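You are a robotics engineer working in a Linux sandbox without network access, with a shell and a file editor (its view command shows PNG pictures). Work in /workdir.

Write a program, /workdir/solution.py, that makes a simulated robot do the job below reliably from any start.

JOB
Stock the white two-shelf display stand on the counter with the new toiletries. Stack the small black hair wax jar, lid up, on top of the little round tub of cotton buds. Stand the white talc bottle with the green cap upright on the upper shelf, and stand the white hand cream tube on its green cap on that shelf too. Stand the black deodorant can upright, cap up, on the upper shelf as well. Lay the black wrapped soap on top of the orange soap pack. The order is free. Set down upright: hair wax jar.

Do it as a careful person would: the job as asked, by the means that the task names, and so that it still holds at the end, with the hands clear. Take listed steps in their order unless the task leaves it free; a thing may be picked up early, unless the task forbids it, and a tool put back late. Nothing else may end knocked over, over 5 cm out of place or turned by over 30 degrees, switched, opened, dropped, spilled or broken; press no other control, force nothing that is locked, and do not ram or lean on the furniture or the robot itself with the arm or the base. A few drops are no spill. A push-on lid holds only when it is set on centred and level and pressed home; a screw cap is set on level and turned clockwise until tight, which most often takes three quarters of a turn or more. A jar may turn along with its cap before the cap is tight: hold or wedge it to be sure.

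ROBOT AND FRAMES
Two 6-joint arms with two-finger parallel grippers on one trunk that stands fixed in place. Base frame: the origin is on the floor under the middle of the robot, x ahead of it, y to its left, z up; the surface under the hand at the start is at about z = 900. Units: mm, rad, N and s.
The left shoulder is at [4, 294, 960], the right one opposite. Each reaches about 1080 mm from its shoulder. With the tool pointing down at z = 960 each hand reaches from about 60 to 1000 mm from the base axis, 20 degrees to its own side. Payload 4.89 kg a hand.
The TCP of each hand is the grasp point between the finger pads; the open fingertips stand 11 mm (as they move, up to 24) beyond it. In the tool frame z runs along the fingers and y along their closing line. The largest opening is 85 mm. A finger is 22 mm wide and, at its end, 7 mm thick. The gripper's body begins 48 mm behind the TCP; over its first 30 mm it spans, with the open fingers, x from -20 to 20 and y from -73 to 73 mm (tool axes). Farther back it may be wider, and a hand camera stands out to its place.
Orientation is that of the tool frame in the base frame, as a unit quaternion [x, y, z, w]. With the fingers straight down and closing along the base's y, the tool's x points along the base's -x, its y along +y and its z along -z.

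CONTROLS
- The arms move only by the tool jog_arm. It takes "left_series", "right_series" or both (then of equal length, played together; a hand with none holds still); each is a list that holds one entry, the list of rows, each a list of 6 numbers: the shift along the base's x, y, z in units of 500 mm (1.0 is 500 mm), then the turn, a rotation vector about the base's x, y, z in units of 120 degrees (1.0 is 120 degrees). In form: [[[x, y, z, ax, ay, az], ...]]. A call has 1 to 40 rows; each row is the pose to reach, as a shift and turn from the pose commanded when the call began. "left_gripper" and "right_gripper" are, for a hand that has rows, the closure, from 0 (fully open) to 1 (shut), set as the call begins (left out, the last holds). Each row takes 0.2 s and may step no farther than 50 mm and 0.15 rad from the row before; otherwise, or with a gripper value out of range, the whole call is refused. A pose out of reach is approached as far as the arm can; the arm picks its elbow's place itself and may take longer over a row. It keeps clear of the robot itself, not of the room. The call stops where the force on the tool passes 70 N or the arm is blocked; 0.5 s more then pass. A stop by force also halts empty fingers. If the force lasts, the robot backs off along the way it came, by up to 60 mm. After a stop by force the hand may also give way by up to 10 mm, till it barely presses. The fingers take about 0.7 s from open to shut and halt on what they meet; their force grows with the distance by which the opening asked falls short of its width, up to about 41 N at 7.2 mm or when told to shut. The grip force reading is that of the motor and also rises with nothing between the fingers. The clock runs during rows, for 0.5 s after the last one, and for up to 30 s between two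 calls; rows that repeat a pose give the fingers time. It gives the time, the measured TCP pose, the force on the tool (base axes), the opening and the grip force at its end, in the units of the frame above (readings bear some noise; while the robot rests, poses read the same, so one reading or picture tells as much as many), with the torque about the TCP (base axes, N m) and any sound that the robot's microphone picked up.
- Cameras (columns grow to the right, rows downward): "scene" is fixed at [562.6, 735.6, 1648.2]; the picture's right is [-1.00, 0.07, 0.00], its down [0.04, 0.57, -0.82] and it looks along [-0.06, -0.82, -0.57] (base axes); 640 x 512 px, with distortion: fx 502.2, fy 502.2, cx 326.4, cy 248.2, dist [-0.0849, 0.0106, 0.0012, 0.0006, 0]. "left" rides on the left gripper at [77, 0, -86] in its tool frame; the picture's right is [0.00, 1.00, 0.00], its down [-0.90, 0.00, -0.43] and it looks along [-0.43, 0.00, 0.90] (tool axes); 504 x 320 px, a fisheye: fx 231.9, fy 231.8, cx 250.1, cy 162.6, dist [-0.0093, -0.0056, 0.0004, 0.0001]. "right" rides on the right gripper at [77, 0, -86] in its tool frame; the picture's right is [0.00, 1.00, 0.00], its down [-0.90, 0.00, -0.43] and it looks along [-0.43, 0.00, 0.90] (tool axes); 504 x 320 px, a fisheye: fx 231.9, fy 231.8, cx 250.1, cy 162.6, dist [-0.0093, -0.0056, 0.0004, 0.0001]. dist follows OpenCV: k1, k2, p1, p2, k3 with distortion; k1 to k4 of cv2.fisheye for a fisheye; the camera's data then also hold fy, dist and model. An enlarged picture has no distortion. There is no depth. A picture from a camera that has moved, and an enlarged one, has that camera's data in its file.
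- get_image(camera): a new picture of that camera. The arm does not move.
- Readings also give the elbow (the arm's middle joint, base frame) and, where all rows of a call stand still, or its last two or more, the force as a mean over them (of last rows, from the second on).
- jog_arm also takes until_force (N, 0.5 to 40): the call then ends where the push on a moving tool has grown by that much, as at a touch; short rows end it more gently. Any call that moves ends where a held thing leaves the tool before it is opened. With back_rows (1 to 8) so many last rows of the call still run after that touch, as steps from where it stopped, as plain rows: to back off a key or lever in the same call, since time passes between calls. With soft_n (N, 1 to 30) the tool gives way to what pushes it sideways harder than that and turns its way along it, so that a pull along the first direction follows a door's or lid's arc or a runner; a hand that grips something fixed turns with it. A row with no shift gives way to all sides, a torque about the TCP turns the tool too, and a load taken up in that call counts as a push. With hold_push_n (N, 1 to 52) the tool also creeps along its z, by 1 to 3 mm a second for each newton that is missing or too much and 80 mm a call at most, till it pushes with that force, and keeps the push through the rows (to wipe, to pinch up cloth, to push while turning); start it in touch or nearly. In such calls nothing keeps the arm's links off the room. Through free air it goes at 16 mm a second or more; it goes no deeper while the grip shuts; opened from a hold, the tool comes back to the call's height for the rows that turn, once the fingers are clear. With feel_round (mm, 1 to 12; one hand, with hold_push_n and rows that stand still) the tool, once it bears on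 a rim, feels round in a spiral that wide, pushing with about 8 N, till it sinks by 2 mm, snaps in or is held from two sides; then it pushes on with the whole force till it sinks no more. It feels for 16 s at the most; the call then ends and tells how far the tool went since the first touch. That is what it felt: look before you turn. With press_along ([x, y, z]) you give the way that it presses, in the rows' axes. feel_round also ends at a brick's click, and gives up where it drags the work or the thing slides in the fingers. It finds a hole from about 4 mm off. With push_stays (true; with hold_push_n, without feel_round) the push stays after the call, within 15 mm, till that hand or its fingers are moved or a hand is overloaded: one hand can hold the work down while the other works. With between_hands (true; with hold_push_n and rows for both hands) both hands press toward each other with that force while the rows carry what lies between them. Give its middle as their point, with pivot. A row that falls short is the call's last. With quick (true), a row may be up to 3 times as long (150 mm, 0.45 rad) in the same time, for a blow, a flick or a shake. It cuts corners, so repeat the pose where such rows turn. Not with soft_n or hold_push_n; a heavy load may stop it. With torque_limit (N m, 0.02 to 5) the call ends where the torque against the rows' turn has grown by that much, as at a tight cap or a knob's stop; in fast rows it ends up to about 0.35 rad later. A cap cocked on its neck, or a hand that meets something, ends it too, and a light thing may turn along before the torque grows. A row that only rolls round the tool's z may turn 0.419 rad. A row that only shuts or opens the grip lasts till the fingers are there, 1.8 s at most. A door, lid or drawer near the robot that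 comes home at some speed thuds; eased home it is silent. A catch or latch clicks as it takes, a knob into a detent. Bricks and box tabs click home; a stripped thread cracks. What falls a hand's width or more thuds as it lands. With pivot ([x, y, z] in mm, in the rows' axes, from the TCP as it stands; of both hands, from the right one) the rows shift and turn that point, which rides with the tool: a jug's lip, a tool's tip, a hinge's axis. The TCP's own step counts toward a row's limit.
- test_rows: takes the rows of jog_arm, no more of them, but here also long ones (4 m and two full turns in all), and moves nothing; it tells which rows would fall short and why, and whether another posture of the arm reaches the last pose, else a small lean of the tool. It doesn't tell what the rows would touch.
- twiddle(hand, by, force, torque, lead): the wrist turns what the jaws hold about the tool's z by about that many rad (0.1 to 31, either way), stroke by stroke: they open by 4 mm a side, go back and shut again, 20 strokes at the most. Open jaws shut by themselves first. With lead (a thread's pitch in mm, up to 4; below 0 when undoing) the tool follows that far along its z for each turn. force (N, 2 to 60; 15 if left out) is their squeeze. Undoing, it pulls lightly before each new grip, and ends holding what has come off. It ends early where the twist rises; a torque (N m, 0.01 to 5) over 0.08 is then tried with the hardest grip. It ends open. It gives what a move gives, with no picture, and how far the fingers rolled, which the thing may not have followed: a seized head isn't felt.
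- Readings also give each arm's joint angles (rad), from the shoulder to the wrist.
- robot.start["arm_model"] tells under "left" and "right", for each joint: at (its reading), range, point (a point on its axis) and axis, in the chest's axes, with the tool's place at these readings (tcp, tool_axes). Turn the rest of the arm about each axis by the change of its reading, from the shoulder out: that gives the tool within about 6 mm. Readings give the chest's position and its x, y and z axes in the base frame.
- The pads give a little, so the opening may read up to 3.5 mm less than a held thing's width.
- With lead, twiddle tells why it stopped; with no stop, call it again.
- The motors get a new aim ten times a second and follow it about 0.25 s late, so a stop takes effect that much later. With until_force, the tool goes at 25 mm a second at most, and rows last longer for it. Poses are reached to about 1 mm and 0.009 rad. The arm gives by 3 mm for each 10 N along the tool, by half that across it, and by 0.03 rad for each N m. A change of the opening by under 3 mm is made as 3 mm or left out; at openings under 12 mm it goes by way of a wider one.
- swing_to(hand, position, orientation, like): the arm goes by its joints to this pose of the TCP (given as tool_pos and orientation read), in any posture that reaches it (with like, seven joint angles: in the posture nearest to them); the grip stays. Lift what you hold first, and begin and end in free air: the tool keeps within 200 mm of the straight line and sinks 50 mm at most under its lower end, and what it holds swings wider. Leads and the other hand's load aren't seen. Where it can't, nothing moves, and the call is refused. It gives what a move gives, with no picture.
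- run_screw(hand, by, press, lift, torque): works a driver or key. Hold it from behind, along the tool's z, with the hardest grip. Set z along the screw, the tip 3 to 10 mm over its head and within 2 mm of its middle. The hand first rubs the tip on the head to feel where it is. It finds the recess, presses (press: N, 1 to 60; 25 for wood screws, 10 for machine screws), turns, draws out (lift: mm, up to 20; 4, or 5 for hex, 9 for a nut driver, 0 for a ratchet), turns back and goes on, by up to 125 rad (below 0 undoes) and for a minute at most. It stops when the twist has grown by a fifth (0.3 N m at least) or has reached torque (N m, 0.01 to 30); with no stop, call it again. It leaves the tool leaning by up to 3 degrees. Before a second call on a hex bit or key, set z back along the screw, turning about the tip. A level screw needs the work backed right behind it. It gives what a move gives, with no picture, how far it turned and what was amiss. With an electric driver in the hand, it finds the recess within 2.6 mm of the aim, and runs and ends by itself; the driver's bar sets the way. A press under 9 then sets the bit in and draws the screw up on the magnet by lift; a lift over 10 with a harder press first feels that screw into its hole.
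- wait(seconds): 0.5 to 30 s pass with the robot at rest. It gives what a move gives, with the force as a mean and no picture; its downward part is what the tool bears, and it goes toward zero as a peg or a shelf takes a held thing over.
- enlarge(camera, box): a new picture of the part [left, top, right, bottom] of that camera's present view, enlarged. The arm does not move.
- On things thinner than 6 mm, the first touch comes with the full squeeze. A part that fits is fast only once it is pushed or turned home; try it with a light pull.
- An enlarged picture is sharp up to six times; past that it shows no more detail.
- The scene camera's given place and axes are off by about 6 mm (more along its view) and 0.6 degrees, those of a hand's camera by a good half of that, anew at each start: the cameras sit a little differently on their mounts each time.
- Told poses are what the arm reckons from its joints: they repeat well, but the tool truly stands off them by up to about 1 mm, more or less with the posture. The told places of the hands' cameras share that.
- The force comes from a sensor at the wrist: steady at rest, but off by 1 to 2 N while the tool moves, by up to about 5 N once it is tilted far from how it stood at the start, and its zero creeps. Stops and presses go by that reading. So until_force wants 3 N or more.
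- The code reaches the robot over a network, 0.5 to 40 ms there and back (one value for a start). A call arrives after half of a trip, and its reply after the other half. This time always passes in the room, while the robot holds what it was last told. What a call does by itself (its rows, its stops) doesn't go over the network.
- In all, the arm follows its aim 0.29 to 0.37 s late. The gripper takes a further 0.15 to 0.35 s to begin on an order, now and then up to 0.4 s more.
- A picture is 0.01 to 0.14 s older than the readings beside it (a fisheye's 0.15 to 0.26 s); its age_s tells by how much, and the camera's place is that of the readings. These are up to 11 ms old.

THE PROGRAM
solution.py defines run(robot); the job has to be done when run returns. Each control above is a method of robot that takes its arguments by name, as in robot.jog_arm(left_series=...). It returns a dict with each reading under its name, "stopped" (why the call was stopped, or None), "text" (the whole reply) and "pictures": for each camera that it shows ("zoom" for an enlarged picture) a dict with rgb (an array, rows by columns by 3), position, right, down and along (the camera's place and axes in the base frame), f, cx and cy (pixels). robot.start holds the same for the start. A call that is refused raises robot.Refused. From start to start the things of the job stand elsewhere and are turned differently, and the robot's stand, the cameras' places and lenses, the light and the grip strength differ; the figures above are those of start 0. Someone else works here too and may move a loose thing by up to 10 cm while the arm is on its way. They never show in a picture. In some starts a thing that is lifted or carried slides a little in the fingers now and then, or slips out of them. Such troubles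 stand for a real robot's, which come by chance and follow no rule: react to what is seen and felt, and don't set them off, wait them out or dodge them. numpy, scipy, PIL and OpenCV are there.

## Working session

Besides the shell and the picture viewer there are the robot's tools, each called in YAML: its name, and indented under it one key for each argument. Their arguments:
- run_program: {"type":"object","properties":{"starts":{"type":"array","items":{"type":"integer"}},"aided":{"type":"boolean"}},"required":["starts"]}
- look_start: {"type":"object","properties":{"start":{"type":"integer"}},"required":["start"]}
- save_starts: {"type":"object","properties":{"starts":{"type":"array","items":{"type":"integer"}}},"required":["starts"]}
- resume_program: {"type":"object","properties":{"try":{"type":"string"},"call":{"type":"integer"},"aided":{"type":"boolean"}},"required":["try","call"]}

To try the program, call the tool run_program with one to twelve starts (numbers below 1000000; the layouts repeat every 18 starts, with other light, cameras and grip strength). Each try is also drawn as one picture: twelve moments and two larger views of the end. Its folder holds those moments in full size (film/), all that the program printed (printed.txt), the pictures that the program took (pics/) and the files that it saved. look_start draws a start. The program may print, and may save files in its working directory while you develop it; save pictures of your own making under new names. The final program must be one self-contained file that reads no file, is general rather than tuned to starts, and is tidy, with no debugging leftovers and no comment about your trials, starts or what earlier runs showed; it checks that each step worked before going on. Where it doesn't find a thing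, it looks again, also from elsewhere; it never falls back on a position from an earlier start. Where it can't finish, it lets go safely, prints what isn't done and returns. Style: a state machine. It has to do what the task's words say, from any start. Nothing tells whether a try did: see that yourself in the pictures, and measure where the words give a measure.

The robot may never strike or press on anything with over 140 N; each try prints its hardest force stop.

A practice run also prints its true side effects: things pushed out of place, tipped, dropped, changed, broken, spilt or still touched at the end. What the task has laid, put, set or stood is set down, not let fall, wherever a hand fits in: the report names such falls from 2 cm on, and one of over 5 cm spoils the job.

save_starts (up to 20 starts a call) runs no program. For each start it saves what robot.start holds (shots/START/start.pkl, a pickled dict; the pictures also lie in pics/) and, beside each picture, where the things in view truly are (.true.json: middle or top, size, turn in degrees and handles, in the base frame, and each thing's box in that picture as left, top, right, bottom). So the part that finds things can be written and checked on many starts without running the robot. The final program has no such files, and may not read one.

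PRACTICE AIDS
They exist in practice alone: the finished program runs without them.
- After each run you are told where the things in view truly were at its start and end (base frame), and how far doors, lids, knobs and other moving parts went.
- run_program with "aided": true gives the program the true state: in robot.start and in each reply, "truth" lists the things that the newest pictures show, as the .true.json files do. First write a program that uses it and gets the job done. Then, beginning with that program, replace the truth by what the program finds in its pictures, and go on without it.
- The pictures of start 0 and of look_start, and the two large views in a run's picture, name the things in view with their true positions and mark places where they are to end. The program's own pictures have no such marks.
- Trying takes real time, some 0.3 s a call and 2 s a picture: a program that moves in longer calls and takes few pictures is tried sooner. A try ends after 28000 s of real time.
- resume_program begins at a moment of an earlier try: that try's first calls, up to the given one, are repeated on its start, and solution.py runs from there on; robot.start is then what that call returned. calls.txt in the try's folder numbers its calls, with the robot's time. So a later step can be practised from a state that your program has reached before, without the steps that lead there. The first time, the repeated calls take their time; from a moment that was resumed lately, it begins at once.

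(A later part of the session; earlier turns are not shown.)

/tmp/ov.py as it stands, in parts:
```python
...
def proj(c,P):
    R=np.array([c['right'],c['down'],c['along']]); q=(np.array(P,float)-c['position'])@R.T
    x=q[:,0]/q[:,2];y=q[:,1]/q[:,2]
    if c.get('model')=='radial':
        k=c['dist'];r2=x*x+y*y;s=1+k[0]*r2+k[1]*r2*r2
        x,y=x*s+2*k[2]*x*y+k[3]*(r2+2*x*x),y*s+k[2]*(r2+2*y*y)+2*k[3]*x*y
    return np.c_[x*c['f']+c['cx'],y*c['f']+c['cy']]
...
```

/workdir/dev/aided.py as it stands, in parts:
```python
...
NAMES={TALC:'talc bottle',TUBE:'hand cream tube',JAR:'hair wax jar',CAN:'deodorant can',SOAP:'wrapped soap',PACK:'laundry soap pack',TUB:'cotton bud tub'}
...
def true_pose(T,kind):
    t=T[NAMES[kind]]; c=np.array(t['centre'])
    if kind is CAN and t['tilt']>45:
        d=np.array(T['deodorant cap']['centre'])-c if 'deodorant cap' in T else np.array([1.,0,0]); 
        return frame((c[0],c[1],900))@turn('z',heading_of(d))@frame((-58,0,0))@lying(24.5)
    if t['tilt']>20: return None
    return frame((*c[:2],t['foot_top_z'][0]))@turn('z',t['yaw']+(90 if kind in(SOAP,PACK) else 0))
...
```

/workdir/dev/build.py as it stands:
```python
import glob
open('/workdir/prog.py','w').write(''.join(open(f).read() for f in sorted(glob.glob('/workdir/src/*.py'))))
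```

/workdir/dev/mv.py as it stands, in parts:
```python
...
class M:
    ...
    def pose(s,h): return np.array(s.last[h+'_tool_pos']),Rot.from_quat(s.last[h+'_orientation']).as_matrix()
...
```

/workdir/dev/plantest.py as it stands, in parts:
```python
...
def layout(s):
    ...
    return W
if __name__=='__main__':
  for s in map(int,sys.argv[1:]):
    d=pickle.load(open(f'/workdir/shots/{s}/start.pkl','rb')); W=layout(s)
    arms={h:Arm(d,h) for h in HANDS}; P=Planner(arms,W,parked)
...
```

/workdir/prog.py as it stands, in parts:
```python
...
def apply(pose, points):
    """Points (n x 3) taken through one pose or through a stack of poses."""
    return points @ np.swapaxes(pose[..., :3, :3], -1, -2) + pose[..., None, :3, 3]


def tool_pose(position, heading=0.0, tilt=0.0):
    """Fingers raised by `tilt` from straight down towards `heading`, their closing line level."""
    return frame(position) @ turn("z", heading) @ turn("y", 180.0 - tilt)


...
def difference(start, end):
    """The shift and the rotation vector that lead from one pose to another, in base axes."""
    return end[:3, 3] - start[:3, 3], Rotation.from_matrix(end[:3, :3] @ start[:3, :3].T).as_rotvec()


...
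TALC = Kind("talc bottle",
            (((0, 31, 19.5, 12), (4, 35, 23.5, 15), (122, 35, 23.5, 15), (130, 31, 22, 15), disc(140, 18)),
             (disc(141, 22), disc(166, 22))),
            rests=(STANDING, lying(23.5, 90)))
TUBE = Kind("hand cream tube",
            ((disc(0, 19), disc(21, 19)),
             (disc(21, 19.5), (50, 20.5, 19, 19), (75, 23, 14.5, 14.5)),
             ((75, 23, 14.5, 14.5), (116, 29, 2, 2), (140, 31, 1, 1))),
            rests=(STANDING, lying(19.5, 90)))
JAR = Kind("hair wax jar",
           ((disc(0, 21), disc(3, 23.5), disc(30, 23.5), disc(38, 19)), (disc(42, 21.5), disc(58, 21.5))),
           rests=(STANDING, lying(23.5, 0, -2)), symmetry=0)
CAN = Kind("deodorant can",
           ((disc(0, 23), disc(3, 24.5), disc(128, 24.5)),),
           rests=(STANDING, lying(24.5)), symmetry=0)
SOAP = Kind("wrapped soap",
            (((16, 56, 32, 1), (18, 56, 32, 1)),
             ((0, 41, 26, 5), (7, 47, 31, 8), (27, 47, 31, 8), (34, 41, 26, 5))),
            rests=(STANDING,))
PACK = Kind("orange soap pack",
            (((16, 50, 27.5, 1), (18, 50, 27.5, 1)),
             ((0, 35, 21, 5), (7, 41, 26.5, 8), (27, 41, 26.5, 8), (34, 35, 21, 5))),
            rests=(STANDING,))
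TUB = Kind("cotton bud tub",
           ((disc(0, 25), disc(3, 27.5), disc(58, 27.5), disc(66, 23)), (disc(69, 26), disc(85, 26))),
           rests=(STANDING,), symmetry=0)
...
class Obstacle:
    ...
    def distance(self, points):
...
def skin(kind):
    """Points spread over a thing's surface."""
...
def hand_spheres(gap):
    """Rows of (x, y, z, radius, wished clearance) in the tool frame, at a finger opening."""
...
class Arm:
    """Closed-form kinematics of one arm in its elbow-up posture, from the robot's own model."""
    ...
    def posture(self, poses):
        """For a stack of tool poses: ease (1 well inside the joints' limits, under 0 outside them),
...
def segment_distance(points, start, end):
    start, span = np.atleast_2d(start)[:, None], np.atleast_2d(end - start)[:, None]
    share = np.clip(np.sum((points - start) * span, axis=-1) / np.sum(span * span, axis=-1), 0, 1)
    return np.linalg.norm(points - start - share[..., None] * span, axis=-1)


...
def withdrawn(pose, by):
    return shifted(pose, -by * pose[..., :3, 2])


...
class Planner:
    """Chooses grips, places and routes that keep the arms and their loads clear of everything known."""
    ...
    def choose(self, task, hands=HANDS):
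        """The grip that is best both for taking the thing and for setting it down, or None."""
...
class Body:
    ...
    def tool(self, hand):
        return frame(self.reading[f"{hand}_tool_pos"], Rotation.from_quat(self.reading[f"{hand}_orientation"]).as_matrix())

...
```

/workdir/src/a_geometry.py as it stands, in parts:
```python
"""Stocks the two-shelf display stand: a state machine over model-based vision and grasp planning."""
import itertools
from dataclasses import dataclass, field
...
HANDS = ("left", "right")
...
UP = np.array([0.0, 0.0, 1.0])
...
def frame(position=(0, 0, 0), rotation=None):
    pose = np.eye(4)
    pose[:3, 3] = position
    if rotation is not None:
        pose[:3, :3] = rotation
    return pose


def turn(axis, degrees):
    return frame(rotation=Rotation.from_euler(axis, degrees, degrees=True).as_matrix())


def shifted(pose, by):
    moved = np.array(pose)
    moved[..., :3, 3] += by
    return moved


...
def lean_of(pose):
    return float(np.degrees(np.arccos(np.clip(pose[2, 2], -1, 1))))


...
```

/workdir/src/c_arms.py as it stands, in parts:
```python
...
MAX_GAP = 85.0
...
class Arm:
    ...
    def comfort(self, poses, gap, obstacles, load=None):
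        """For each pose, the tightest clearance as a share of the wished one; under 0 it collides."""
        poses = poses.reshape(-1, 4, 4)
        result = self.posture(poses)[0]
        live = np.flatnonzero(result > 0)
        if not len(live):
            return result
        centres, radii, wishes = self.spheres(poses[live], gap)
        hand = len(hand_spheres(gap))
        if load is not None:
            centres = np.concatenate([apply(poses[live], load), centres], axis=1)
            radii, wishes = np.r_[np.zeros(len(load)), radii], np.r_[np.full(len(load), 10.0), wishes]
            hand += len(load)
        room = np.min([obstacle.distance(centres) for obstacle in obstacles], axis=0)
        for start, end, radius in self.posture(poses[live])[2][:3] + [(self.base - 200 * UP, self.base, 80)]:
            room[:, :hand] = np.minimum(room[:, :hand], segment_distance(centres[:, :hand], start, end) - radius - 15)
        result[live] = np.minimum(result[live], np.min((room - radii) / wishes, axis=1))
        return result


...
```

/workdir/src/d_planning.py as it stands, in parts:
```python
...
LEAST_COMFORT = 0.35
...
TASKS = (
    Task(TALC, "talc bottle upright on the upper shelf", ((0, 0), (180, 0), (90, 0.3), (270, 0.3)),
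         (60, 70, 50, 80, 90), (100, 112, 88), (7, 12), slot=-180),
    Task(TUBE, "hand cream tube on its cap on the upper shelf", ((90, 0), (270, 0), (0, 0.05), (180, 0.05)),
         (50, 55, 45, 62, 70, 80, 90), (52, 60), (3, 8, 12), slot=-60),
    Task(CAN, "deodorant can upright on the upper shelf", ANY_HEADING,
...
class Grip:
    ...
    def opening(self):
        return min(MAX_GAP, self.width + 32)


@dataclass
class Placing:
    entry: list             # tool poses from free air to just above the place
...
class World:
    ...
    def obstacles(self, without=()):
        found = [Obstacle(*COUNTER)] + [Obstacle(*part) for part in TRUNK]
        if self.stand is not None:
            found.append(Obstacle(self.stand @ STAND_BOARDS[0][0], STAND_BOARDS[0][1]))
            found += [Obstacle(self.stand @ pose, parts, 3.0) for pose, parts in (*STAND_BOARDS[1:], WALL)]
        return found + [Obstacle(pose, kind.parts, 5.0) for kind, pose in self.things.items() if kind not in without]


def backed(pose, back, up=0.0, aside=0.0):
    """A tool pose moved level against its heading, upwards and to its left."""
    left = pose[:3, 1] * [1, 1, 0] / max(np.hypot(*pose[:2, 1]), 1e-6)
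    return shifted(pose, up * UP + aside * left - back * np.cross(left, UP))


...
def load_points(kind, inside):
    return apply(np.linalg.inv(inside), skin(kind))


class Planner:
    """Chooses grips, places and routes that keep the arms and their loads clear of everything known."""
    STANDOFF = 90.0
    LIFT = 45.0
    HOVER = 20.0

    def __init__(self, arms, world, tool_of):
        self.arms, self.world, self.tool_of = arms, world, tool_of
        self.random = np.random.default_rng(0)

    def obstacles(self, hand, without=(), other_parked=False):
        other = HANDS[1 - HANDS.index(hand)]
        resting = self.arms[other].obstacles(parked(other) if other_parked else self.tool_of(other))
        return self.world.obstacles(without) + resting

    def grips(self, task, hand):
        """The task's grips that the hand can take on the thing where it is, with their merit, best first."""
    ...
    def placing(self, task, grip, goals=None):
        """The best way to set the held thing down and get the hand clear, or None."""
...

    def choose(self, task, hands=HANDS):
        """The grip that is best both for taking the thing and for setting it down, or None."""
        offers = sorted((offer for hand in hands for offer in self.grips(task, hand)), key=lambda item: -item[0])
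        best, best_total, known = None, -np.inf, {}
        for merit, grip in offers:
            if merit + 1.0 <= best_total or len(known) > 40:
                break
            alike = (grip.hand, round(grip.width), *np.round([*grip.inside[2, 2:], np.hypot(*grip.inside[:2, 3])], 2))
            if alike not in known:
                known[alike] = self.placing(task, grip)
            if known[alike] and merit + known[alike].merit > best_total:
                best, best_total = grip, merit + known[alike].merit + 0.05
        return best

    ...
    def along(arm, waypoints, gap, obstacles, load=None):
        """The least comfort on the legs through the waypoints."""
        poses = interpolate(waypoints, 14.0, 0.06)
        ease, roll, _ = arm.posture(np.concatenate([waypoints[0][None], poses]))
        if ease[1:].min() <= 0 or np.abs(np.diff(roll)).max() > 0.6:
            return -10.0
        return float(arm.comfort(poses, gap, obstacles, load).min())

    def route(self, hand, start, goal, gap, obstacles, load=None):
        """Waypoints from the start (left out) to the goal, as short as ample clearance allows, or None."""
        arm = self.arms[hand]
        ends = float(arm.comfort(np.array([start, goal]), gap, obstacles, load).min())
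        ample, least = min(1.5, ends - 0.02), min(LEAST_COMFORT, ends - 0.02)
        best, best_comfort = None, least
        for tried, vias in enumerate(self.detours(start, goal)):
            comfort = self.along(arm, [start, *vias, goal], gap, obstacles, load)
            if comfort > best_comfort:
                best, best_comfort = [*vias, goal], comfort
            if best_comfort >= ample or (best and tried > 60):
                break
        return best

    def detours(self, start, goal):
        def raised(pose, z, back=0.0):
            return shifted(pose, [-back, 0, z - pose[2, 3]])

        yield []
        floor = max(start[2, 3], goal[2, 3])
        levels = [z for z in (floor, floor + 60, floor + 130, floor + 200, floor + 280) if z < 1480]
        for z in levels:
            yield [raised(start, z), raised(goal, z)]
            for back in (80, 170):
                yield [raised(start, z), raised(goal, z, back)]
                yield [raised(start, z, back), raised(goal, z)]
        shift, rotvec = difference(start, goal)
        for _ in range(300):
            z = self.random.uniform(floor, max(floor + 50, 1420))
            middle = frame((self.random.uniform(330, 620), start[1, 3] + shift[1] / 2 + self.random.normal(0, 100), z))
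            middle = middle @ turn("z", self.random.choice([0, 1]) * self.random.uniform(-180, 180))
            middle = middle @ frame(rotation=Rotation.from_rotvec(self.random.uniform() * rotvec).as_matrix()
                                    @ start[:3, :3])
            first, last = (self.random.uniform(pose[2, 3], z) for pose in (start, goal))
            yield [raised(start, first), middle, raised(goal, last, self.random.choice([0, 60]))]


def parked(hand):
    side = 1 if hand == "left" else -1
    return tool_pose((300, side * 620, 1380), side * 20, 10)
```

run_program:
  starts: [29]

```text
start 29: the program ran to its end; ended at 25 s after 244 calls; force stops 0; side effects: none; picture: runs/006_start29/film.png
truly, at the start (base frame, mm): hair wax jar middle [538.0, 180.0, 928.0], turned 90.0 degrees; cotton bud tub middle [886.0, 250.0, 1215.0], turned 90.0 degrees; talc bottle middle [675.0, -304.0, 981.0], turned -51.0 degrees; upper display shelf top [886.0, 50.0, 1174.0], turned 0.0 degrees; hand cream tube middle [507.0, 27.0, 970.0], turned -6.0 degrees; deodorant can middle [606.0, 290.0, 924.0], turned 90.0 degrees; wrapped soap middle [653.0, 128.0, 917.0], turned 13.0 degrees; laundry soap pack middle [836.0, -100.0, 929.0], turned 90.0 degrees
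truly, at the end (base frame, mm): hair wax jar middle [538.0, 180.0, 928.0], turned 90.0 degrees; cotton bud tub middle [886.0, 250.0, 1215.0], turned 90.0 degrees; talc bottle middle [675.0, -304.0, 981.0], turned -51.0 degrees; upper display shelf top [886.0, 50.0, 1174.0], turned 0.0 degrees; hand cream tube middle [507.0, 27.0, 970.0], turned -6.0 degrees; deodorant can middle [606.0, 290.0, 924.0], turned 90.0 degrees; wrapped soap middle [653.0, 128.0, 917.0], turned 13.0 degrees; laundry soap pack middle [836.0, -100.0, 929.0], turned 90.0 degrees; talc cap middle [675.0, -304.0, 1055.0], turned -51.0 degrees
```

```bash
cd /workdir; cat > /tmp/t.py <<'E'
import sys,re,glob; sys.path[:0]=['/workdir/dev']
from plantest import *
d=pickle.load(open('/workdir/shots/11/start.pkl','rb')); a=Arm(d,'right')
out=pickle.load(open(sorted(glob.glob('/workdir/runs/*/tr.pkl'))[-1],'rb')); print(len(out))
import collections
print(collections.Counter(re.sub(r'[\d.]+','#',t)[:150] for _,t in out).most_common(6))
def info(P):
    e,ro,l=a.posture(P[None]); hs=hand_spheres(85); C=apply(P[None],hs[:,:3])
    ds=[(segment_distance(C,s,t)[0]-r-hs[:,3]) for s,t,r in l[:4]]
    return ' '.join(f'{x.min():.0f}@{hs[x.argmin(),[0,2]].round()}' for x in ds)+f' roll {ro[0]:.2f} ease {e[0]:.2f} el {l[0][1][0].round()} kn {l[4][0][0].round()}'
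n=0
for ps,t in out:
    if 'body' in t and n<14:
        n+=1; k=int(re.search(r'rows? (\d+)',t)[1]); print(k,len(ps),re.findall(r'short by [\d.]+ mm',t)[:1],info(ps[k-1]))
E
python3 /tmp/t.py
```

```text
235
[('every row is in reach', 230), ("right hand would fall short: row # (row #: the arm would meet the robot's body; short by # mm and # rad; no clear posture reaches the last pose from h", 2), ('right hand would fall short: row #, #, #, # (row #: joint # at its end (# is at the shoulder); short by # mm and # rad; another posture of the arm rea', 1), ('right hand would fall short: row #, #, # (row #: joint # at its end (# is at the shoulder); short by # mm and # rad; another posture of the arm reache', 1), ("right hand would fall short: row # (row #: the arm would meet the robot's body; short by # mm and # rad; another posture of the arm reaches the last p", 1)]
10 10 ['short by 0.0 mm'] 243@[   0. -268.] 291@[   0. -268.] 26@[  0. -84.] 14@[   0. -250.] roll 0.93 ease 0.91 el [  12. -272. 1378.] kn [ 164. -106. 1057.]
12 12 ['short by 0.0 mm'] 263@[   0. -268.] 259@[   0. -268.] 27@[  0. -84.] 14@[   0. -250.] roll 0.60 ease 0.74 el [ 182. -160. 1301.] kn [366. -24. 982.]
11 11 ['short by 0.0 mm'] 377@[   0. -268.] 373@[   0. -268.] 19@[  0. -84.] 14@[   0. -250.] roll 1.61 ease 0.31 el [ 134. -192. 1336.] kn [ 395.   10. 1124.]
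```

```bash
cd /workdir; cat >> /tmp/t.py <<'E'
print('--')
for ps,t in out:
    if 'its end' in t:
        k=int(re.search(r'rows? (\d+)',t)[1]); print(re.findall(r'joint \d',t),info(ps[k-1]))
def fd(P):
    e,ro,l=a.posture(P[None]); hs=hand_spheres(85); C=apply(P[None],hs[:,:3]); s,t,r=l[2]
    return (segment_distance(C,s,t)[0]-r-hs[:,3]).min()
print(sorted(round(fd(ps[-1])) for ps,t in out if 'every' in t)[:25])
W=layout(11); arms={h:Arm(d,h) for h in HANDS}; P=Planner(arms,W,parked); g=P.choose(TASKS[0]); print(info(withdrawn(W.things[TALC]@g.inside,90)))
E
python3 /tmp/t.py | sed -n '/--/,$p'
```

```text
--
['joint 6'] 381@[   0. -268.] 377@[   0. -268.] 75@[   0. -250.] 14@[   0. -250.] roll -2.76 ease 1.30 el [ 116. -227. 1358.] kn [ 434.  -33. 1236.]
['joint 6'] 386@[ -48. -118.] 382@[ -48. -118.] 75@[   0. -250.] 14@[   0. -250.] roll -2.64 ease 1.92 el [ 100. -237. 1365.] kn [ 434.  -33. 1379.]
[-1, 0, 0, 2, 7, 11, 14, 14, 15, 16, 18, 18, 19, 19, 20, 26, 26, 27, 28, 29, 29, 29, 29, 30, 32]
335@[   0. -268.] 334@[   0. -268.] 33@[  0. -84.] 14@[   0. -250.] roll 1.10 ease 1.18 el [ 122. -243. 1364.] kn [ 406. -113. 1127.]
```

```bash
cd /workdir; cat >> /tmp/t.py <<'E'
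print('==')
def cd(P):
    e,ro,l=a.posture(P[None]); C=apply(P[None],np.array([[83,0,-98.],[-48,0,-105]]))
    return np.round(np.min([segment_distance(C,s,t)[0]-r for s,t,r in l[2:4]],axis=0)).tolist()
print('ok',sorted((cd(ps[-1]),round(fd(ps[-1]))) for ps,t in out if 'every' in t)[:12])
print('bad',[cd(ps[-1]) for ps,t in out if 'body' in t],cd(withdrawn(W.things[TALC]@g.inside,90)))
for ps,t in out:
    if 'its end' in t: print(t[:170], a.posture(ps)[1].round(2), [round(np.linalg.norm(difference(tool_pose((0,0,0)),p)[1]),2) for p in ps])
E
python3 /tmp/t.py | sed -n '/==/,$p'
```

```text
==
ok [([25.0, 108.0], 2), ([43.0, 102.0], 20), ([45.0, 91.0], 19), ([49.0, 111.0], 26), ([51.0, 113.0], 29), ([59.0, 114.0], 36), ([61.0, 125.0], 40), ([63.0, 109.0], 33), ([70.0, 128.0], 46), ([79.0, 122.0], 45), ([81.0, 139.0], 57), ([85.0, 101.0], 33)]
bad [[94.0, 89.0], [67.0, 100.0], [120.0, 55.0]] [111.0, 84.0]
right hand would fall short: row 14, 15, 16, 17 (row 14: joint 6 at its end (1 is at the shoulder); short by 2.0 mm and 0.454 rad; another posture of the arm reaches the  [-0.17 -0.31 -0.46 -0.61 -0.77 -0.93 -1.1  -1.34 -1.58 -1.81 -2.05 -2.29
 -2.52 -2.76 -2.79 -2.82 -2.86] [np.float64(0.24), np.float64(0.48), np.float64(0.71), np.float64(0.95), np.float64(1.18), np.float64(1.42), np.float64(1.66), np.float64(1.89), np.float64(2.13), np.float64(2.36), np.float64(2.6), np.float64(2.84), np.float64(3.07), np.float64(2.97), np.float64(2.97), np.float64(2.98), np.float64(2.98)]
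right hand would fall short: row 14, 15, 16 (row 14: joint 6 at its end (1 is at the shoulder); short by 1.0 mm and 0.576 rad; another posture of the arm reaches the last [-0.16 -0.29 -0.43 -0.57 -0.72 -0.88 -1.04 -1.27 -1.5  -1.73 -1.95 -2.18
 -2.41 -2.64 -2.69 -2.75] [np.float64(0.23), np.float64(0.46), np.float64(0.69), np.float64(0.91), np.float64(1.14), np.float64(1.37), np.float64(1.59), np.float64(1.82), np.float64(2.05), np.float64(2.28), np.float64(2.5), np.float64(2.73), np.float64(2.96), np.float64(3.1), np.float64(3.1), np.float64(3.1)]
```

```bash
cd /workdir; cat >> /tmp/t.py <<'E'
print('##')
def cp(P):
    e,ro,l=a.posture(P[None]); s,t,r=l[2]; Q=apply(np.linalg.inv(P),s+np.linspace(0,1,80)[:,None]*(t-s))
    k=np.argmin(np.linalg.norm(Q-[0,0,-90],axis=1)); return Q[k].round().tolist(), round(float(np.linalg.norm(Q[k]-[0,0,-90])))
for tag,L in(('ok',[ps[-1] for ps,t in out if 'every' in t]),('bad',[ps[-1] for ps,t in out if 'body' in t]+[withdrawn(W.things[TALC]@g.inside,90)])):
    print(tag,sorted((cp(p) for p in L),key=lambda x:x[1])[:22])
E
python3 /tmp/t.py | sed -n '/##/,$p'
```

```text
##
ok [([-101.0, -31.0, -119.0], 109), ([-107.0, -1.0, -116.0], 110), ([-106.0, 15.0, -121.0], 111), ([-72.0, -80.0, -122.0], 112), ([77.0, -82.0, -126.0], 118), ([-112.0, 18.0, -127.0], 120), ([89.0, -69.0, -134.0], 121), ([-75.0, -89.0, -130.0], 123), ([-113.0, -29.0, -130.0], 124), ([49.0, -94.0, -153.0], 124), ([-119.0, 6.0, -133.0], 126), ([-118.0, -3.0, -132.0], 126), ([-1.0, -120.0, -133.0], 127), ([65.0, -100.0, -133.0], 127), ([-119.0, 22.0, -130.0], 128), ([-121.0, 0.0, -135.0], 129), ([32.0, -117.0, -135.0], 129), ([-125.0, 20.0, -123.0], 130), ([6.0, -122.0, -136.0], 131), ([-120.0, 26.0, -137.0], 131), ([78.0, -96.0, -138.0], 132), ([14.0, -123.0, -139.0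], 133)]
bad [([-46.0, -98.0, -122.0], 113), ([51.0, -102.0, -128.0], 120), ([11.0, -116.0, -130.0], 124), ([-16.0, -120.0, -135.0], 130)]
```

```bash
cd /workdir; python3 - <<'E'
import re
p='src/c_arms.py'; s=open(p).read()
s=s.replace("start, end) - radius - 15)","start, end) - radius - 35)")
open(p,'w').write(s)
p='src/a_geometry.py'; s=open(p).read()
s=s.replace("import itertools","import heapq\nimport itertools")
open(p,'w').write(s)
p='src/d_planning.py'; s=open(p).read()
i=s.index("    def route("); j=s.index("def parked(")
s=s[:i]+'''    def route(self, hand, start, goal, gap, obstacles, load=None):
        """Waypoints from the start (left out) to the goal, or None. A load is kept low where it can be."""
        arm = self.arms[hand]
        nodes = np.array([start, goal, *self.vias(start, goal, load is None)])
        comfort = arm.comfort(nodes, gap, obstacles, load)
        places, turns = nodes[:, :3, 3], nodes[:, :3, :3]
        level = np.linalg.norm(places[:, None, :2] - places[:, :2], axis=2)
        rise = np.abs(places[:, None, 2] - places[:, 2])
        angle = np.arccos(np.clip((np.einsum("aij,bij->ab", turns, turns) - 1) / 2, -1, 1))
        height = (places[:, None, 2] + places[:, 2]) / 2 - places[:, 2].min()
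        cost = 60 + 120 * angle + (np.hypot(level, rise) if load is None else level * (1 + height / 100) + rise)
        legs = {}
        for wished, budget in ((1.2, 60), (0.7, 150), (LEAST_COMFORT, 400)):
            usable = comfort >= wished
            usable[1] = True
            queue, parents = [(0.0, 0.0, 0, None)], {}
            while queue and len(legs) < budget:
                _, spent, node, parent = heapq.heappop(queue)
                if node in parents:
                    continue
                if parent is not None:
                    if (parent, node) not in legs:
                        legs[parent, node] = self.along(arm, nodes[[parent, node]], gap, obstacles, load)
                    if legs[parent, node] < min(wished, comfort[parent] - 0.1, comfort[node] - 0.1):
                        continue
                parents[node] = parent
                if node == 1:
                    path = [1]
                    while parents[path[-1]] != 0:
                        path.append(parents[path[-1]])
                    return list(nodes[path[::-1]])
                for other in np.flatnonzero(usable):
                    total = spent + cost[node, other]
                    heapq.heappush(queue, (total + 1.5 * cost[other, 1] * (other != 1), total, int(other), node))
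        return None

    def vias(self, start, goal, empty):
        """Poses that a route may pass: above, below and behind its ends, and scattered over the counter."""
        def raised(pose, z):
            return shifted(pose, (z - pose[2, 3]) * UP)

        low = min(start[2, 3], goal[2, 3])
        levels = [z for z in low + np.array([0, 50, 110, 180, 260, 350]) if z < 1450]
        poses = [raised(end, z) for end in (start, goal, backed(goal, 90), backed(start, 90)) for z in levels]
        poses += [shifted(pose, start[:3, 3] - goal[:3, 3]) for pose in (shifted(goal, z * UP) for z in (0, 100))]
        rotvec = difference(start, goal)[1]
        for _ in range(50):
            place = self.random.uniform((330, -500, low), (680, 500, max(1400, low)))
            if empty:
                poses.append(tool_pose(place, self.random.uniform(-170, 170), self.random.choice([0, 25])))
            else:
                between = Rotation.from_rotvec(self.random.choice([0, 0.5, 1]) * rotvec).as_matrix() @ start[:3, :3]
                poses.append(frame(place) @ turn("z", self.random.uniform(-120, 120)) @ frame(rotation=between))
        return poses


'''+s[j:]
s=s.replace('''    def choose(self, task, hands=HANDS):
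        """The grip that is best both for taking the thing and for setting it down, or None."""
        offers = sorted((offer for hand in hands for offer in self.grips(task, hand)), key=lambda item: -item[0])
''','''    def choose(self, task, refused=()):
        """The grip that is best both for taking the thing and for setting it down, or None."""
        offers = sorted((offer for hand in HANDS for offer in self.grips(task, hand)
                         if not any(offer[1].resembles(other) for other in refused)), key=lambda item: -item[0])
''')
s=s.replace('''        return min(MAX_GAP, self.width + 32)
''','''        return min(MAX_GAP, self.width + 32)

    def resembles(self, other):
        return self.hand == other.hand and np.linalg.norm(difference(self.inside, other.inside)[1]) < 0.3
''')
s=s.replace("LIFT = 45.0","LIFT = 30.0").replace("HOVER = 20.0","HOVER = 28.0")
s=s.replace("((90, 0), (270, 0), (0, 0.05), (180, 0.05)),\n         (50, 55, 45, 62, 70, 80, 90), (52, 60), (3, 8, 12)","((90, 0), (270, 0), (0, 0.1), (180, 0.1)),\n         (50, 55, 45, 62, 70, 80, 90), (52, 60, 46), (3, 8, 12)")
open(p,'w').write(s)
E
python3 dev/build.py; cat > dev/plantest2.py <<'E'
import sys; sys.path[:0]=['/workdir/dev']
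from plantest import *
def attempt(P,W,task,cur):
    ref=[]
    for _ in range(4):
        g=P.choose(task,ref)
        if g is None: return None,'NONE'
        pl=P.placing(task,g); tool=W.things[task.kind]@g.inside
        r1=P.route(g.hand,parked(g.hand),withdrawn(tool,P.STANDOFF),g.opening,P.obstacles(g.hand))
        r2=r1 and P.route(g.hand,shifted(tool,P.LIFT*UP),pl.entry[0],g.width,P.obstacles(g.hand,(task.kind,)),load_points(task.kind,g.inside))
        if r2: 
            W.things[task.kind]=pl.tool@np.linalg.inv(g.inside)
            return g,f"{g.hand[0]}{g.width:.0f}t{180-lean_of(g.inside):.0f} r{len(r1)},{len(r2)} z{[int(x[2,3]-tool[2,3]) for x in r2[:-1]]}"+'!'*len(ref)
        ref.append(g)
    return None,'NOROUTE'
if __name__=='__main__':
  if sys.argv[1]=='std':
    for s in map(int,sys.argv[2:]):
        d=pickle.load(open(f'/workdir/shots/{s}/start.pkl','rb')); W=layout(s); P=Planner({h:Arm(d,h) for h in HANDS},W,parked); t0=time.time()
        print(s,' | '.join(attempt(P,W,t,None)[1] for t in TASKS),f'{time.time()-t0:.0f}s',flush=True)
  else:
    rng=np.random.default_rng(1); d=pickle.load(open(f'/workdir/shots/0/start.pkl','rb'))
    for task in TASKS[:4]:
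        res=[]
        for it in range(24):
            W=layout(rng.integers(18)); P=Planner({h:Arm(d,h) for h in HANDS},W,parked)
            for t in TASKS[:TASKS.index(task)]: W.things.pop(t.kind)
            k=task.kind
            while True:
                p=(W.stand[0,3]-rng.uniform(170,380),W.stand[1,3]+rng.uniform(-300,250),900); yaw=rng.uniform(-180,180)
                W.things[k]=frame(p)@turn('z',yaw)@frame((-k.height/2,0,0))@k.rests[1]
                if min(o.distance(apply(W.things[k],skin(k))).min() for o in W.obstacles((k,))[1:])>0: break
            g,txt=attempt(P,W,task,None); res.append(f"{yaw:.0f}:{txt.split()[0]}")
        print(task.kind.name,sorted(res,key=lambda r:abs(int(r.split(':')[0]))),flush=True)
E
export OMP_NUM_THREADS=1; (python3 dev/plantest2.py std $(seq 0 17) > /tmp/p1 2>&1 &) ; python3 dev/plantest2.py lie > /tmp/p2 2>&1; sleep 20; cat /tmp/p1 /tmp/p2
```

```text
0 l70t60 r1,2 z[80] | r41t50 r1,1 z[] | r49t70 r1,1 z[] | l47t40 r2,2 z[210] | l64t32 r1,1 z[] 3s
1 r47t50 r1,2 z[80] | r37t55 r1,1 z[] | l49t90 r1,1 z[] | l47t40 r1,2 z[140] | r64t32 r1,1 z[] 3s
2 l47t50 r1,2 z[80] | r41t50 r1,1 z[] | l49t90 r1,1 z[] | l47t40 r2,2 z[140] | r64t32 r1,1 z[] 2s
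3 r47t60 r1,2 z[140] | r41t45 r1,2 z[30] | l49t90 r1,1 z[] | l47t40 r2,2 z[140] | r64t32 r1,1 z[] 3s
4 r47t60 r1,2 z[80] | l41t50 r1,2 z[30] | l49t90 r1,1 z[] | l47t40 r2,2 z[140] | l64t32 r1,1 z[] 3s
5 r47t50 r2,2 z[80] | r41t50 r1,2 z[30] | r49t70 r1,1 z[] | l47t40 r2,2 z[210] | l64t32 r1,1 z[] 3s
6 r47t60 r1,2 z[80] | r41t50 r1,2 z[30] | l49t90 r1,1 z[] | l47t40 r2,2 z[140] | r64t32 r1,1 z[] 3s
7 l47t60 r1,1 z[] | r41t50 r2,2 z[30] | l49t90 r1,1 z[] | l47t40 r2,2 z[140] | r64t32 r2,1 z[] 3s
8 r70t60 r1,1 z[] | r41t50 r1,2 z[30] | l49t90 r1,1 z[] | l47t40 r2,2 z[140] | l64t32 r1,1 z[] 3s
9 r47t50 r2,2 z[80] | l41t45 r1,2 z[30] | l49t90 r1,1 z[] | l47t40 r1,2 z[80] | l64t32 r1,1 z[] 2s
10 r47t50 r2,2 z[140] | l41t50 r1,2 z[30] | l49t90 r1,1 z[] | l47t40 r1,2 z[140] | l64t32 r1,1 z[] 3s
11 r47t50 r1,2 z[80] | r41t50 r1,2 z[30] | l49t90 r1,1 z[] | l47t40 r1,2 z[140] | r64t32 r1,1 z[] 2s
12 l47t50 r1,1 z[]! | r41t50 r2,2 z[83] | r49t70 r1,1 z[] | l47t40 r2,2 z[210] | r64t32 r1,1 z[] 6s
13 r47t60 r2,2 z[80] | r41t50 r1,2 z[30] | l49t90 r1,1 z[] | l47t40 r2,2 z[140] | l64t32 r1,1 z[] 2s
14 r47t50 r1,2 z[80] | r41t50 r1,1 z[] | l49t90 r1,1 z[] | l47t40 r1,2 z[140] | r64t32 r1,1 z[] 4s
15 l47t60 r1,1 z[] | l41t45 r1,2 z[30] | l49t90 r1,1 z[] | l47t40 r2,2 z[140] | l64t32 r1,1 z[] 2s
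16 r47t50 r1,1 z[] | l41t50 r2,2 z[80] | l49t90 r1,1 z[] | l47t40 r2,2 z[140] | r64t32 r1,1 z[] 2s
17 r47t60 r1,2 z[80] | r41t50 r1,1 z[] | l49t90 r1,1 z[] | l47t40 r2,2 z[140] | r64t32 r1,1 z[] 2s
talc bottle ['48:r70t60', '-48:l70t60', '50:r70t70', '55:r70t80', '62:r70t60', '-67:r70t60', '69:r70t60', '79:l70t90', '81:NONE', '-81:l70t70', '95:r70t60', '-97:l70t70', '-103:l70t60', '103:r70t60', '-104:l70t70', '117:r70t60', '118:r70t60', '-122:l70t70', '-126:l70t60', '127:NONE', '150:r70t90', '-170:l70t60', '170:r70t60', '-178:l70t60']
hand cream tube ['-2:r41t62', '4:r41t50', '-21:l41t70', '22:r41t80', '-27:r41t55', '36:r41t62', '38:r41t70', '50:r41t55', '67:r41t70', '-69:l41t55', '-80:r41t50', '-90:r41t50', '-90:r41t50', '94:l41t50', '99:r41t55', '-104:r41t50', '-111:r41t50', '-123:NONE', '-132:r41t50', '135:r41t55', '-137:r41t50', '-147:l41t70', '-151:r41t50', '-168:l41t50']
deodorant can ['5:r49t70', '-8:l49t70', '-10:r49t70', '12:r49t70', '-21:l49t70', '22:r49t90', '27:r49t80', '-28:l49t70', '-38:r49t80', '-41:l49t70', '-42:l49t70', '-53:r49t70', '53:l49t70', '-54:l49t70', '-71:l49t70', '-80:l49t70', '89:r49t90', '-92:r49t70', '-104:r49t70', '113:r49t90', '113:r49t70', '119:r49t70', '120:r49t70', '-123:l49t70']
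hair wax jar ['-5:l47t62', '14:l47t75', '19:r47t75', '-51:l47t75', '-67:NONE', '-76:r47t75', '77:l47t62', '78:l47t50', '82:r47t75', '100:r47t62', '105:l47t40', '109:NONE', '110:l47t40', '118:l47t35', '-121:l47t75', '-122:r47t75', '-130:l47t62', '138:l47t35', '141:l47t50', '-145:l47t62', '160:r47t75', '167:l47t62', '167:r47t62', '-171:l47t50']
```

```bash
cd /workdir; cat > dev/data.py <<'E'
import sys,pickle,glob; sys.path[:0]=['/workdir','/workdir/dev']
import numpy as np,cv2
def recs(pat='00[45]_*'):
    for f in sorted(glob.glob(f'/workdir/runs/{pat}/rec.pkl')): yield f.split('/')[-2],pickle.load(open(f,'rb'))
def sheet(ims,cols,size,out='/tmp/a.png'):
    M=np.zeros((size*((len(ims)+cols-1)//cols),size*cols,3),np.uint8)
    for k,im in enumerate(ims):
        s=size/max(im.shape[:2]); im=cv2.resize(im,None,fx=s,fy=s,interpolation=cv2.INTER_AREA)
        M[k//cols*size:k//cols*size+im.shape[0],k%cols*size:k%cols*size+im.shape[1]]=im
    cv2.imwrite(out,M[...,::-1])
E
cat > /tmp/t.py <<'E'
import sys; sys.path[:0]=['/workdir/dev']
from data import *
R=dict(recs()); ims=[]
for n in ['005_start27','005_start32']:
    ims+=[r['raw'][1]['rgb'] for r in R[n] if r['tag'] in('survey','shelf')][:9]+[np.zeros((9,9,3),np.uint8)]
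sheet(ims,5,380)
E
python3 /tmp/t.py
```

```text
(no output)
```

View /tmp/a.png

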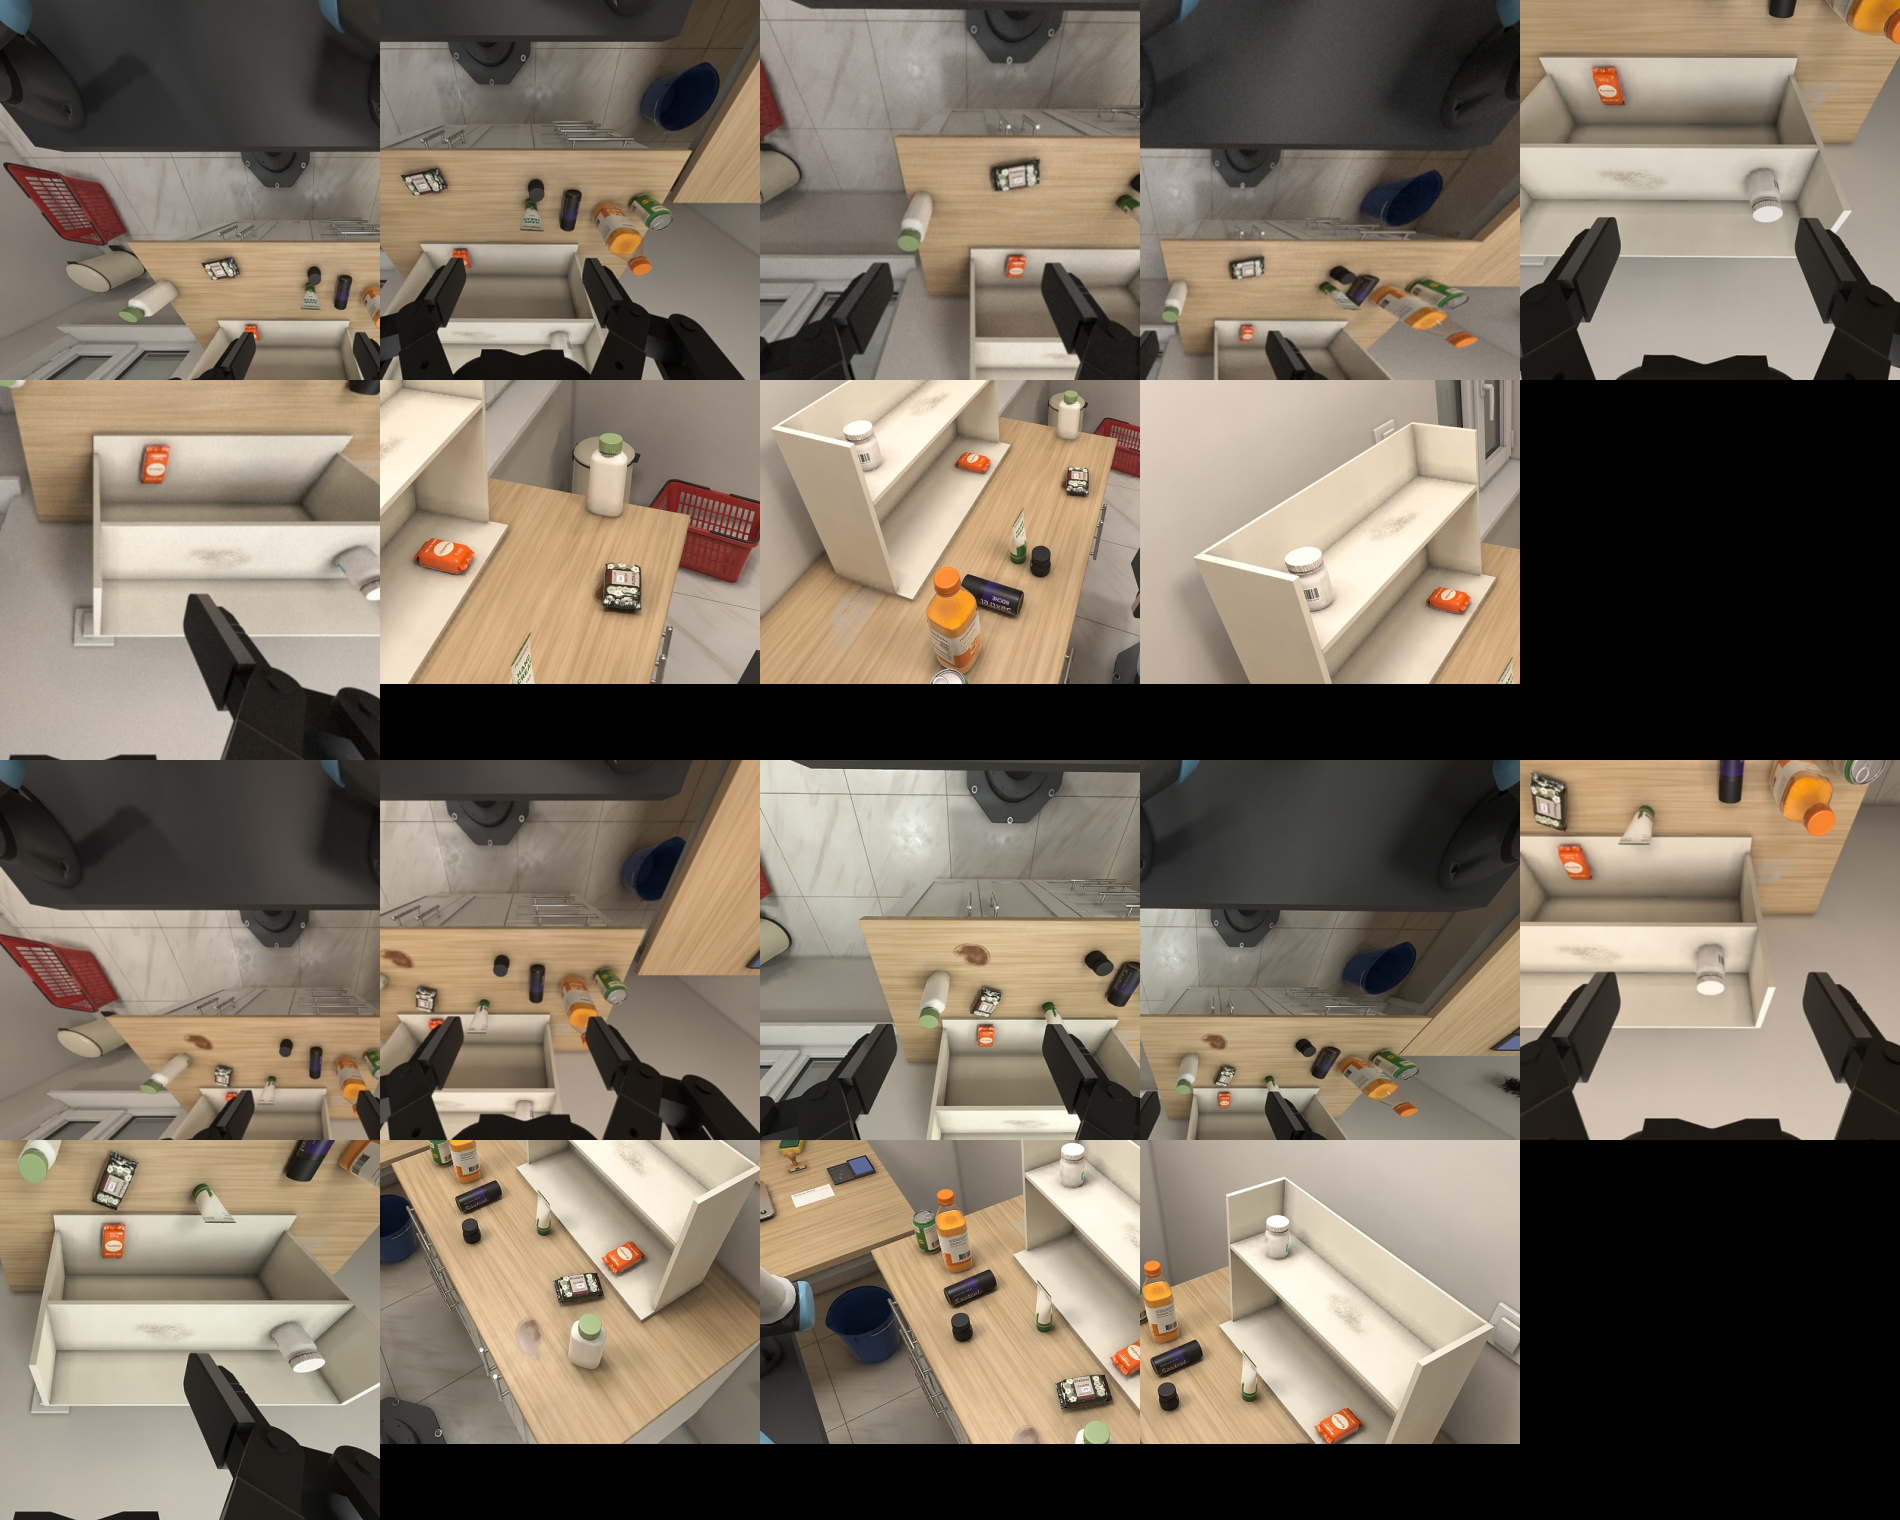

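```bash
cd /workdir; cat > /tmp/t.py <<'E'
import sys; sys.path[:0]=['/workdir/dev','/tmp']
from data import *
from prog import *
from aided import true_pose,NAMES
from ov import proj
import collections
S=collections.defaultdict(list); drift=[]
def feat(rgb):
    f=np.log(cv2.GaussianBlur(rgb.astype(np.float32),(0,0),1.0)+10); return np.dstack([f.mean(2),f[...,0]-f[...,1],f[...,2]-f[...,1]])
def samp(F,c,P,bl):
    z=(P-c['position'])@c['along']; uv=proj(c,P).round().astype(int); ok=(z>30)&(uv[:,0]>=0)&(uv[:,1]>=0)&(uv[:,0]<F.shape[1])&(uv[:,1]<F.shape[0]); uv=uv[ok]; uv=uv[bl[uv[:,1],uv[:,0]]==0]; return F[uv[:,1],uv[:,0]]
for n,rec in recs():
    cast={}; seen=collections.defaultdict(list)
    for r in rec:
        cam,c,C,Rr=r['raw']; F=feat(c['rgb']); bl=np.zeros(F.shape[:2],np.uint8)
        for p,q in zip(C,Rr):
            z=(p-c['position'])@c['along']
            if z>q+5 and np.abs(proj(c,[p])).max()<3000: cv2.circle(bl,tuple(proj(c,[p])[0].astype(int).tolist()),int((q+3)/z*c['f']),1,-1)
        x,y,_=r['truth']['upper display shelf']['top']
        w=samp(F,c,np.array([(a,b,900.) for a in np.arange(x-420,x-130,10) for b in np.arange(y-400,y+300,10)]),bl)
        if len(w)>150: 
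            cast.setdefault(cam,np.median(w,0)[1:]); seen[cam].append(np.median(w,0)[1:])
        if cam not in cast: continue
        F[...,1:]-=cast[cam]-[.17,-.27]; F[...,0]-=np.percentile(F[...,0][bl==0],70)
        tag=r['tag'].split()[0]
        def add(k,P):
            s=samp(F,c,P,bl)
            if len(s)>=max(5,.6*len(P)) or (k=='wood' and len(s)>100): S[k].append(s[np.random.permutation(len(s))[:30]])
        if tag in('aim','survey'): add('wood',np.array([(a,b,900.) for a in np.arange(x-420,x-130,10) for b in np.arange(y-400,y-100,10)]))
        if tag in('shelf',): add('shelf',np.array([(x+a,y+b,1174.) for a in(-50,-20,10) for b in(-200,-150,-100,80)])); add('base',np.array([(x-105,y+b,912.) for b in range(-50,250,20)]))
        for k,zs in((TALC,{'body':(20,110),'cap':(148,162)}),(TUBE,{'cap':(4,24),'mid':(30,60),'top':(85,125)}),(JAR,{'all':(8,50)}),(CAN,{'low':(8,45),'band':(62,80),'cap':(95,122)}),(TUB,{'body':(10,55),'lid':(74,83)}),(SOAP,{'':(17,17)}),(PACK,{'':(17,17)})):
            if not (r['tag'].endswith(k.name) and tag in('aim','target','placed') or (tag=='shelf' and k in(TUB,PACK))): continue
            T=true_pose(r['truth'],k)
            if T is None: continue
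            for nm,(a,b) in zs.items():
                P=np.array([(dx,dy,z) for z in np.linspace(a,b,6) for dx in((-8,0,8) if nm else(-30,-15,0,15,30)) for dy in (-8,0,8)]); add(f'{k.name[:9]} {nm}',apply(T,P))
    for cam,v in seen.items(): drift.append(np.ptp(v,axis=0))
    print(n,{k:v.round(2).tolist() for k,v in cast.items()}) if n[-1] in '27' else None
print('drift',np.percentile(drift,[50,90],axis=0).round(2).tolist())
for k,v in sorted(S.items()):
    v=np.concatenate(v); print(f'{k:16s}',len(v),*[f"{nm}"+str(np.percentile(v[:,i],[3,20,50,80,97]).round(2).tolist()) for i,nm in enumerate('luv')])
E
python3 /tmp/t.py
```

```text
005_start22 {'left': [0.11999999731779099, -0.18000000715255737], 'right': [0.10999999940395355, -0.17000000178813934], 'scene': [0.14000000059604645, -0.1899999976158142]}
005_start27 {'left': [0.1599999964237213, -0.23999999463558197], 'right': [0.1599999964237213, -0.23000000417232513], 'scene': [0.1899999976158142, -0.27000001072883606]}
005_start32 {'left': [0.1899999976158142, -0.27000001072883606], 'right': [0.14000000059604645, -0.25], 'scene': [0.15000000596046448, -0.23000000417232513]}
drift [[0.01, 0.02], [0.05, 0.08]]
base             555 l[-0.04, 0.11, 0.14, 0.18, 0.22] u[0.04, 0.05, 0.06, 0.06, 0.07] v[-0.13, -0.12, -0.11, -0.1, -0.08]
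cotton bu body   1410 l[-0.46, -0.16, -0.04, 0.05, 0.28] u[0.03, 0.06, 0.06, 0.08, 0.09] v[-0.15, -0.11, -0.1, -0.08, -0.06]
cotton bu lid    1380 l[-0.17, 0.2, 0.23, 0.26, 0.34] u[-0.0, 0.03, 0.05, 0.06, 0.09] v[-0.13, -0.09, -0.07, -0.05, -0.03]
deodorant band   660 l[-1.44, -1.21, -0.93, -0.72, -0.51] u[0.04, 0.09, 0.11, 0.16, 0.27] v[-0.03, 0.15, 0.23, 0.38, 0.67]
deodorant cap    660 l[-1.56, -1.34, -1.19, -0.97, -0.81] u[0.03, 0.04, 0.05, 0.06, 0.08] v[-0.1, -0.08, -0.07, -0.06, 0.01]
deodorant low    660 l[-1.72, -1.57, -1.32, -1.04, -0.1] u[0.01, 0.03, 0.05, 0.09, 0.25] v[-0.17, -0.09, -0.06, -0.02, 0.22]
hair wax  all    540 l[-1.98, -1.62, -1.51, -1.33, -0.92] u[0.03, 0.05, 0.08, 0.12, 0.17] v[-0.23, -0.16, -0.11, -0.07, -0.04]
hand crea cap    690 l[-1.39, -1.22, -1.08, -0.94, -0.55] u[-0.67, -0.39, -0.29, -0.17, 0.04] v[-0.74, -0.66, -0.55, -0.46, -0.15]
hand crea mid    690 l[-1.27, -1.06, -0.55, -0.09, 0.14] u[-0.71, -0.54, -0.14, 0.08, 0.19] v[-0.77, -0.67, -0.34, -0.11, -0.09]
hand crea top    690 l[-0.8, -0.23, 0.08, 0.18, 0.3] u[-0.45, 0.03, 0.05, 0.07, 0.13] v[-0.59, -0.16, -0.11, -0.09, -0.07]
orange so        1410 l[-0.78, -0.56, -0.27, 0.09, 0.18] u[0.07, 0.12, 0.53, 0.77, 0.89] v[-1.03, -0.69, -0.42, -0.17, -0.14]
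shelf            399 l[0.02, 0.18, 0.21, 0.25, 0.28] u[-0.0, 0.04, 0.05, 0.06, 0.07] v[-0.13, -0.11, -0.1, -0.09, -0.06]
talc bott body   660 l[-0.24, -0.15, -0.06, 0.06, 0.21] u[0.04, 0.05, 0.07, 0.09, 0.14] v[-0.17, -0.14, -0.12, -0.11, -0.08]
talc bott cap    660 l[-0.78, -0.68, -0.52, -0.39, -0.25] u[-0.1, -0.09, -0.08, -0.05, 0.03] v[-0.43, -0.41, -0.39, -0.36, -0.15]
wood             2910 l[-0.71, -0.13, 0.0, 0.13, 0.27] u[0.03, 0.16, 0.17, 0.18, 0.26] v[-0.33, -0.29, -0.27, -0.25, -0.11]
wrapped s        720 l[-1.33, -0.57, 0.03, 0.21, 0.39] u[-0.04, 0.03, 0.05, 0.08, 0.13] v[-0.3, -0.19, -0.12, -0.07, -0.01]
```

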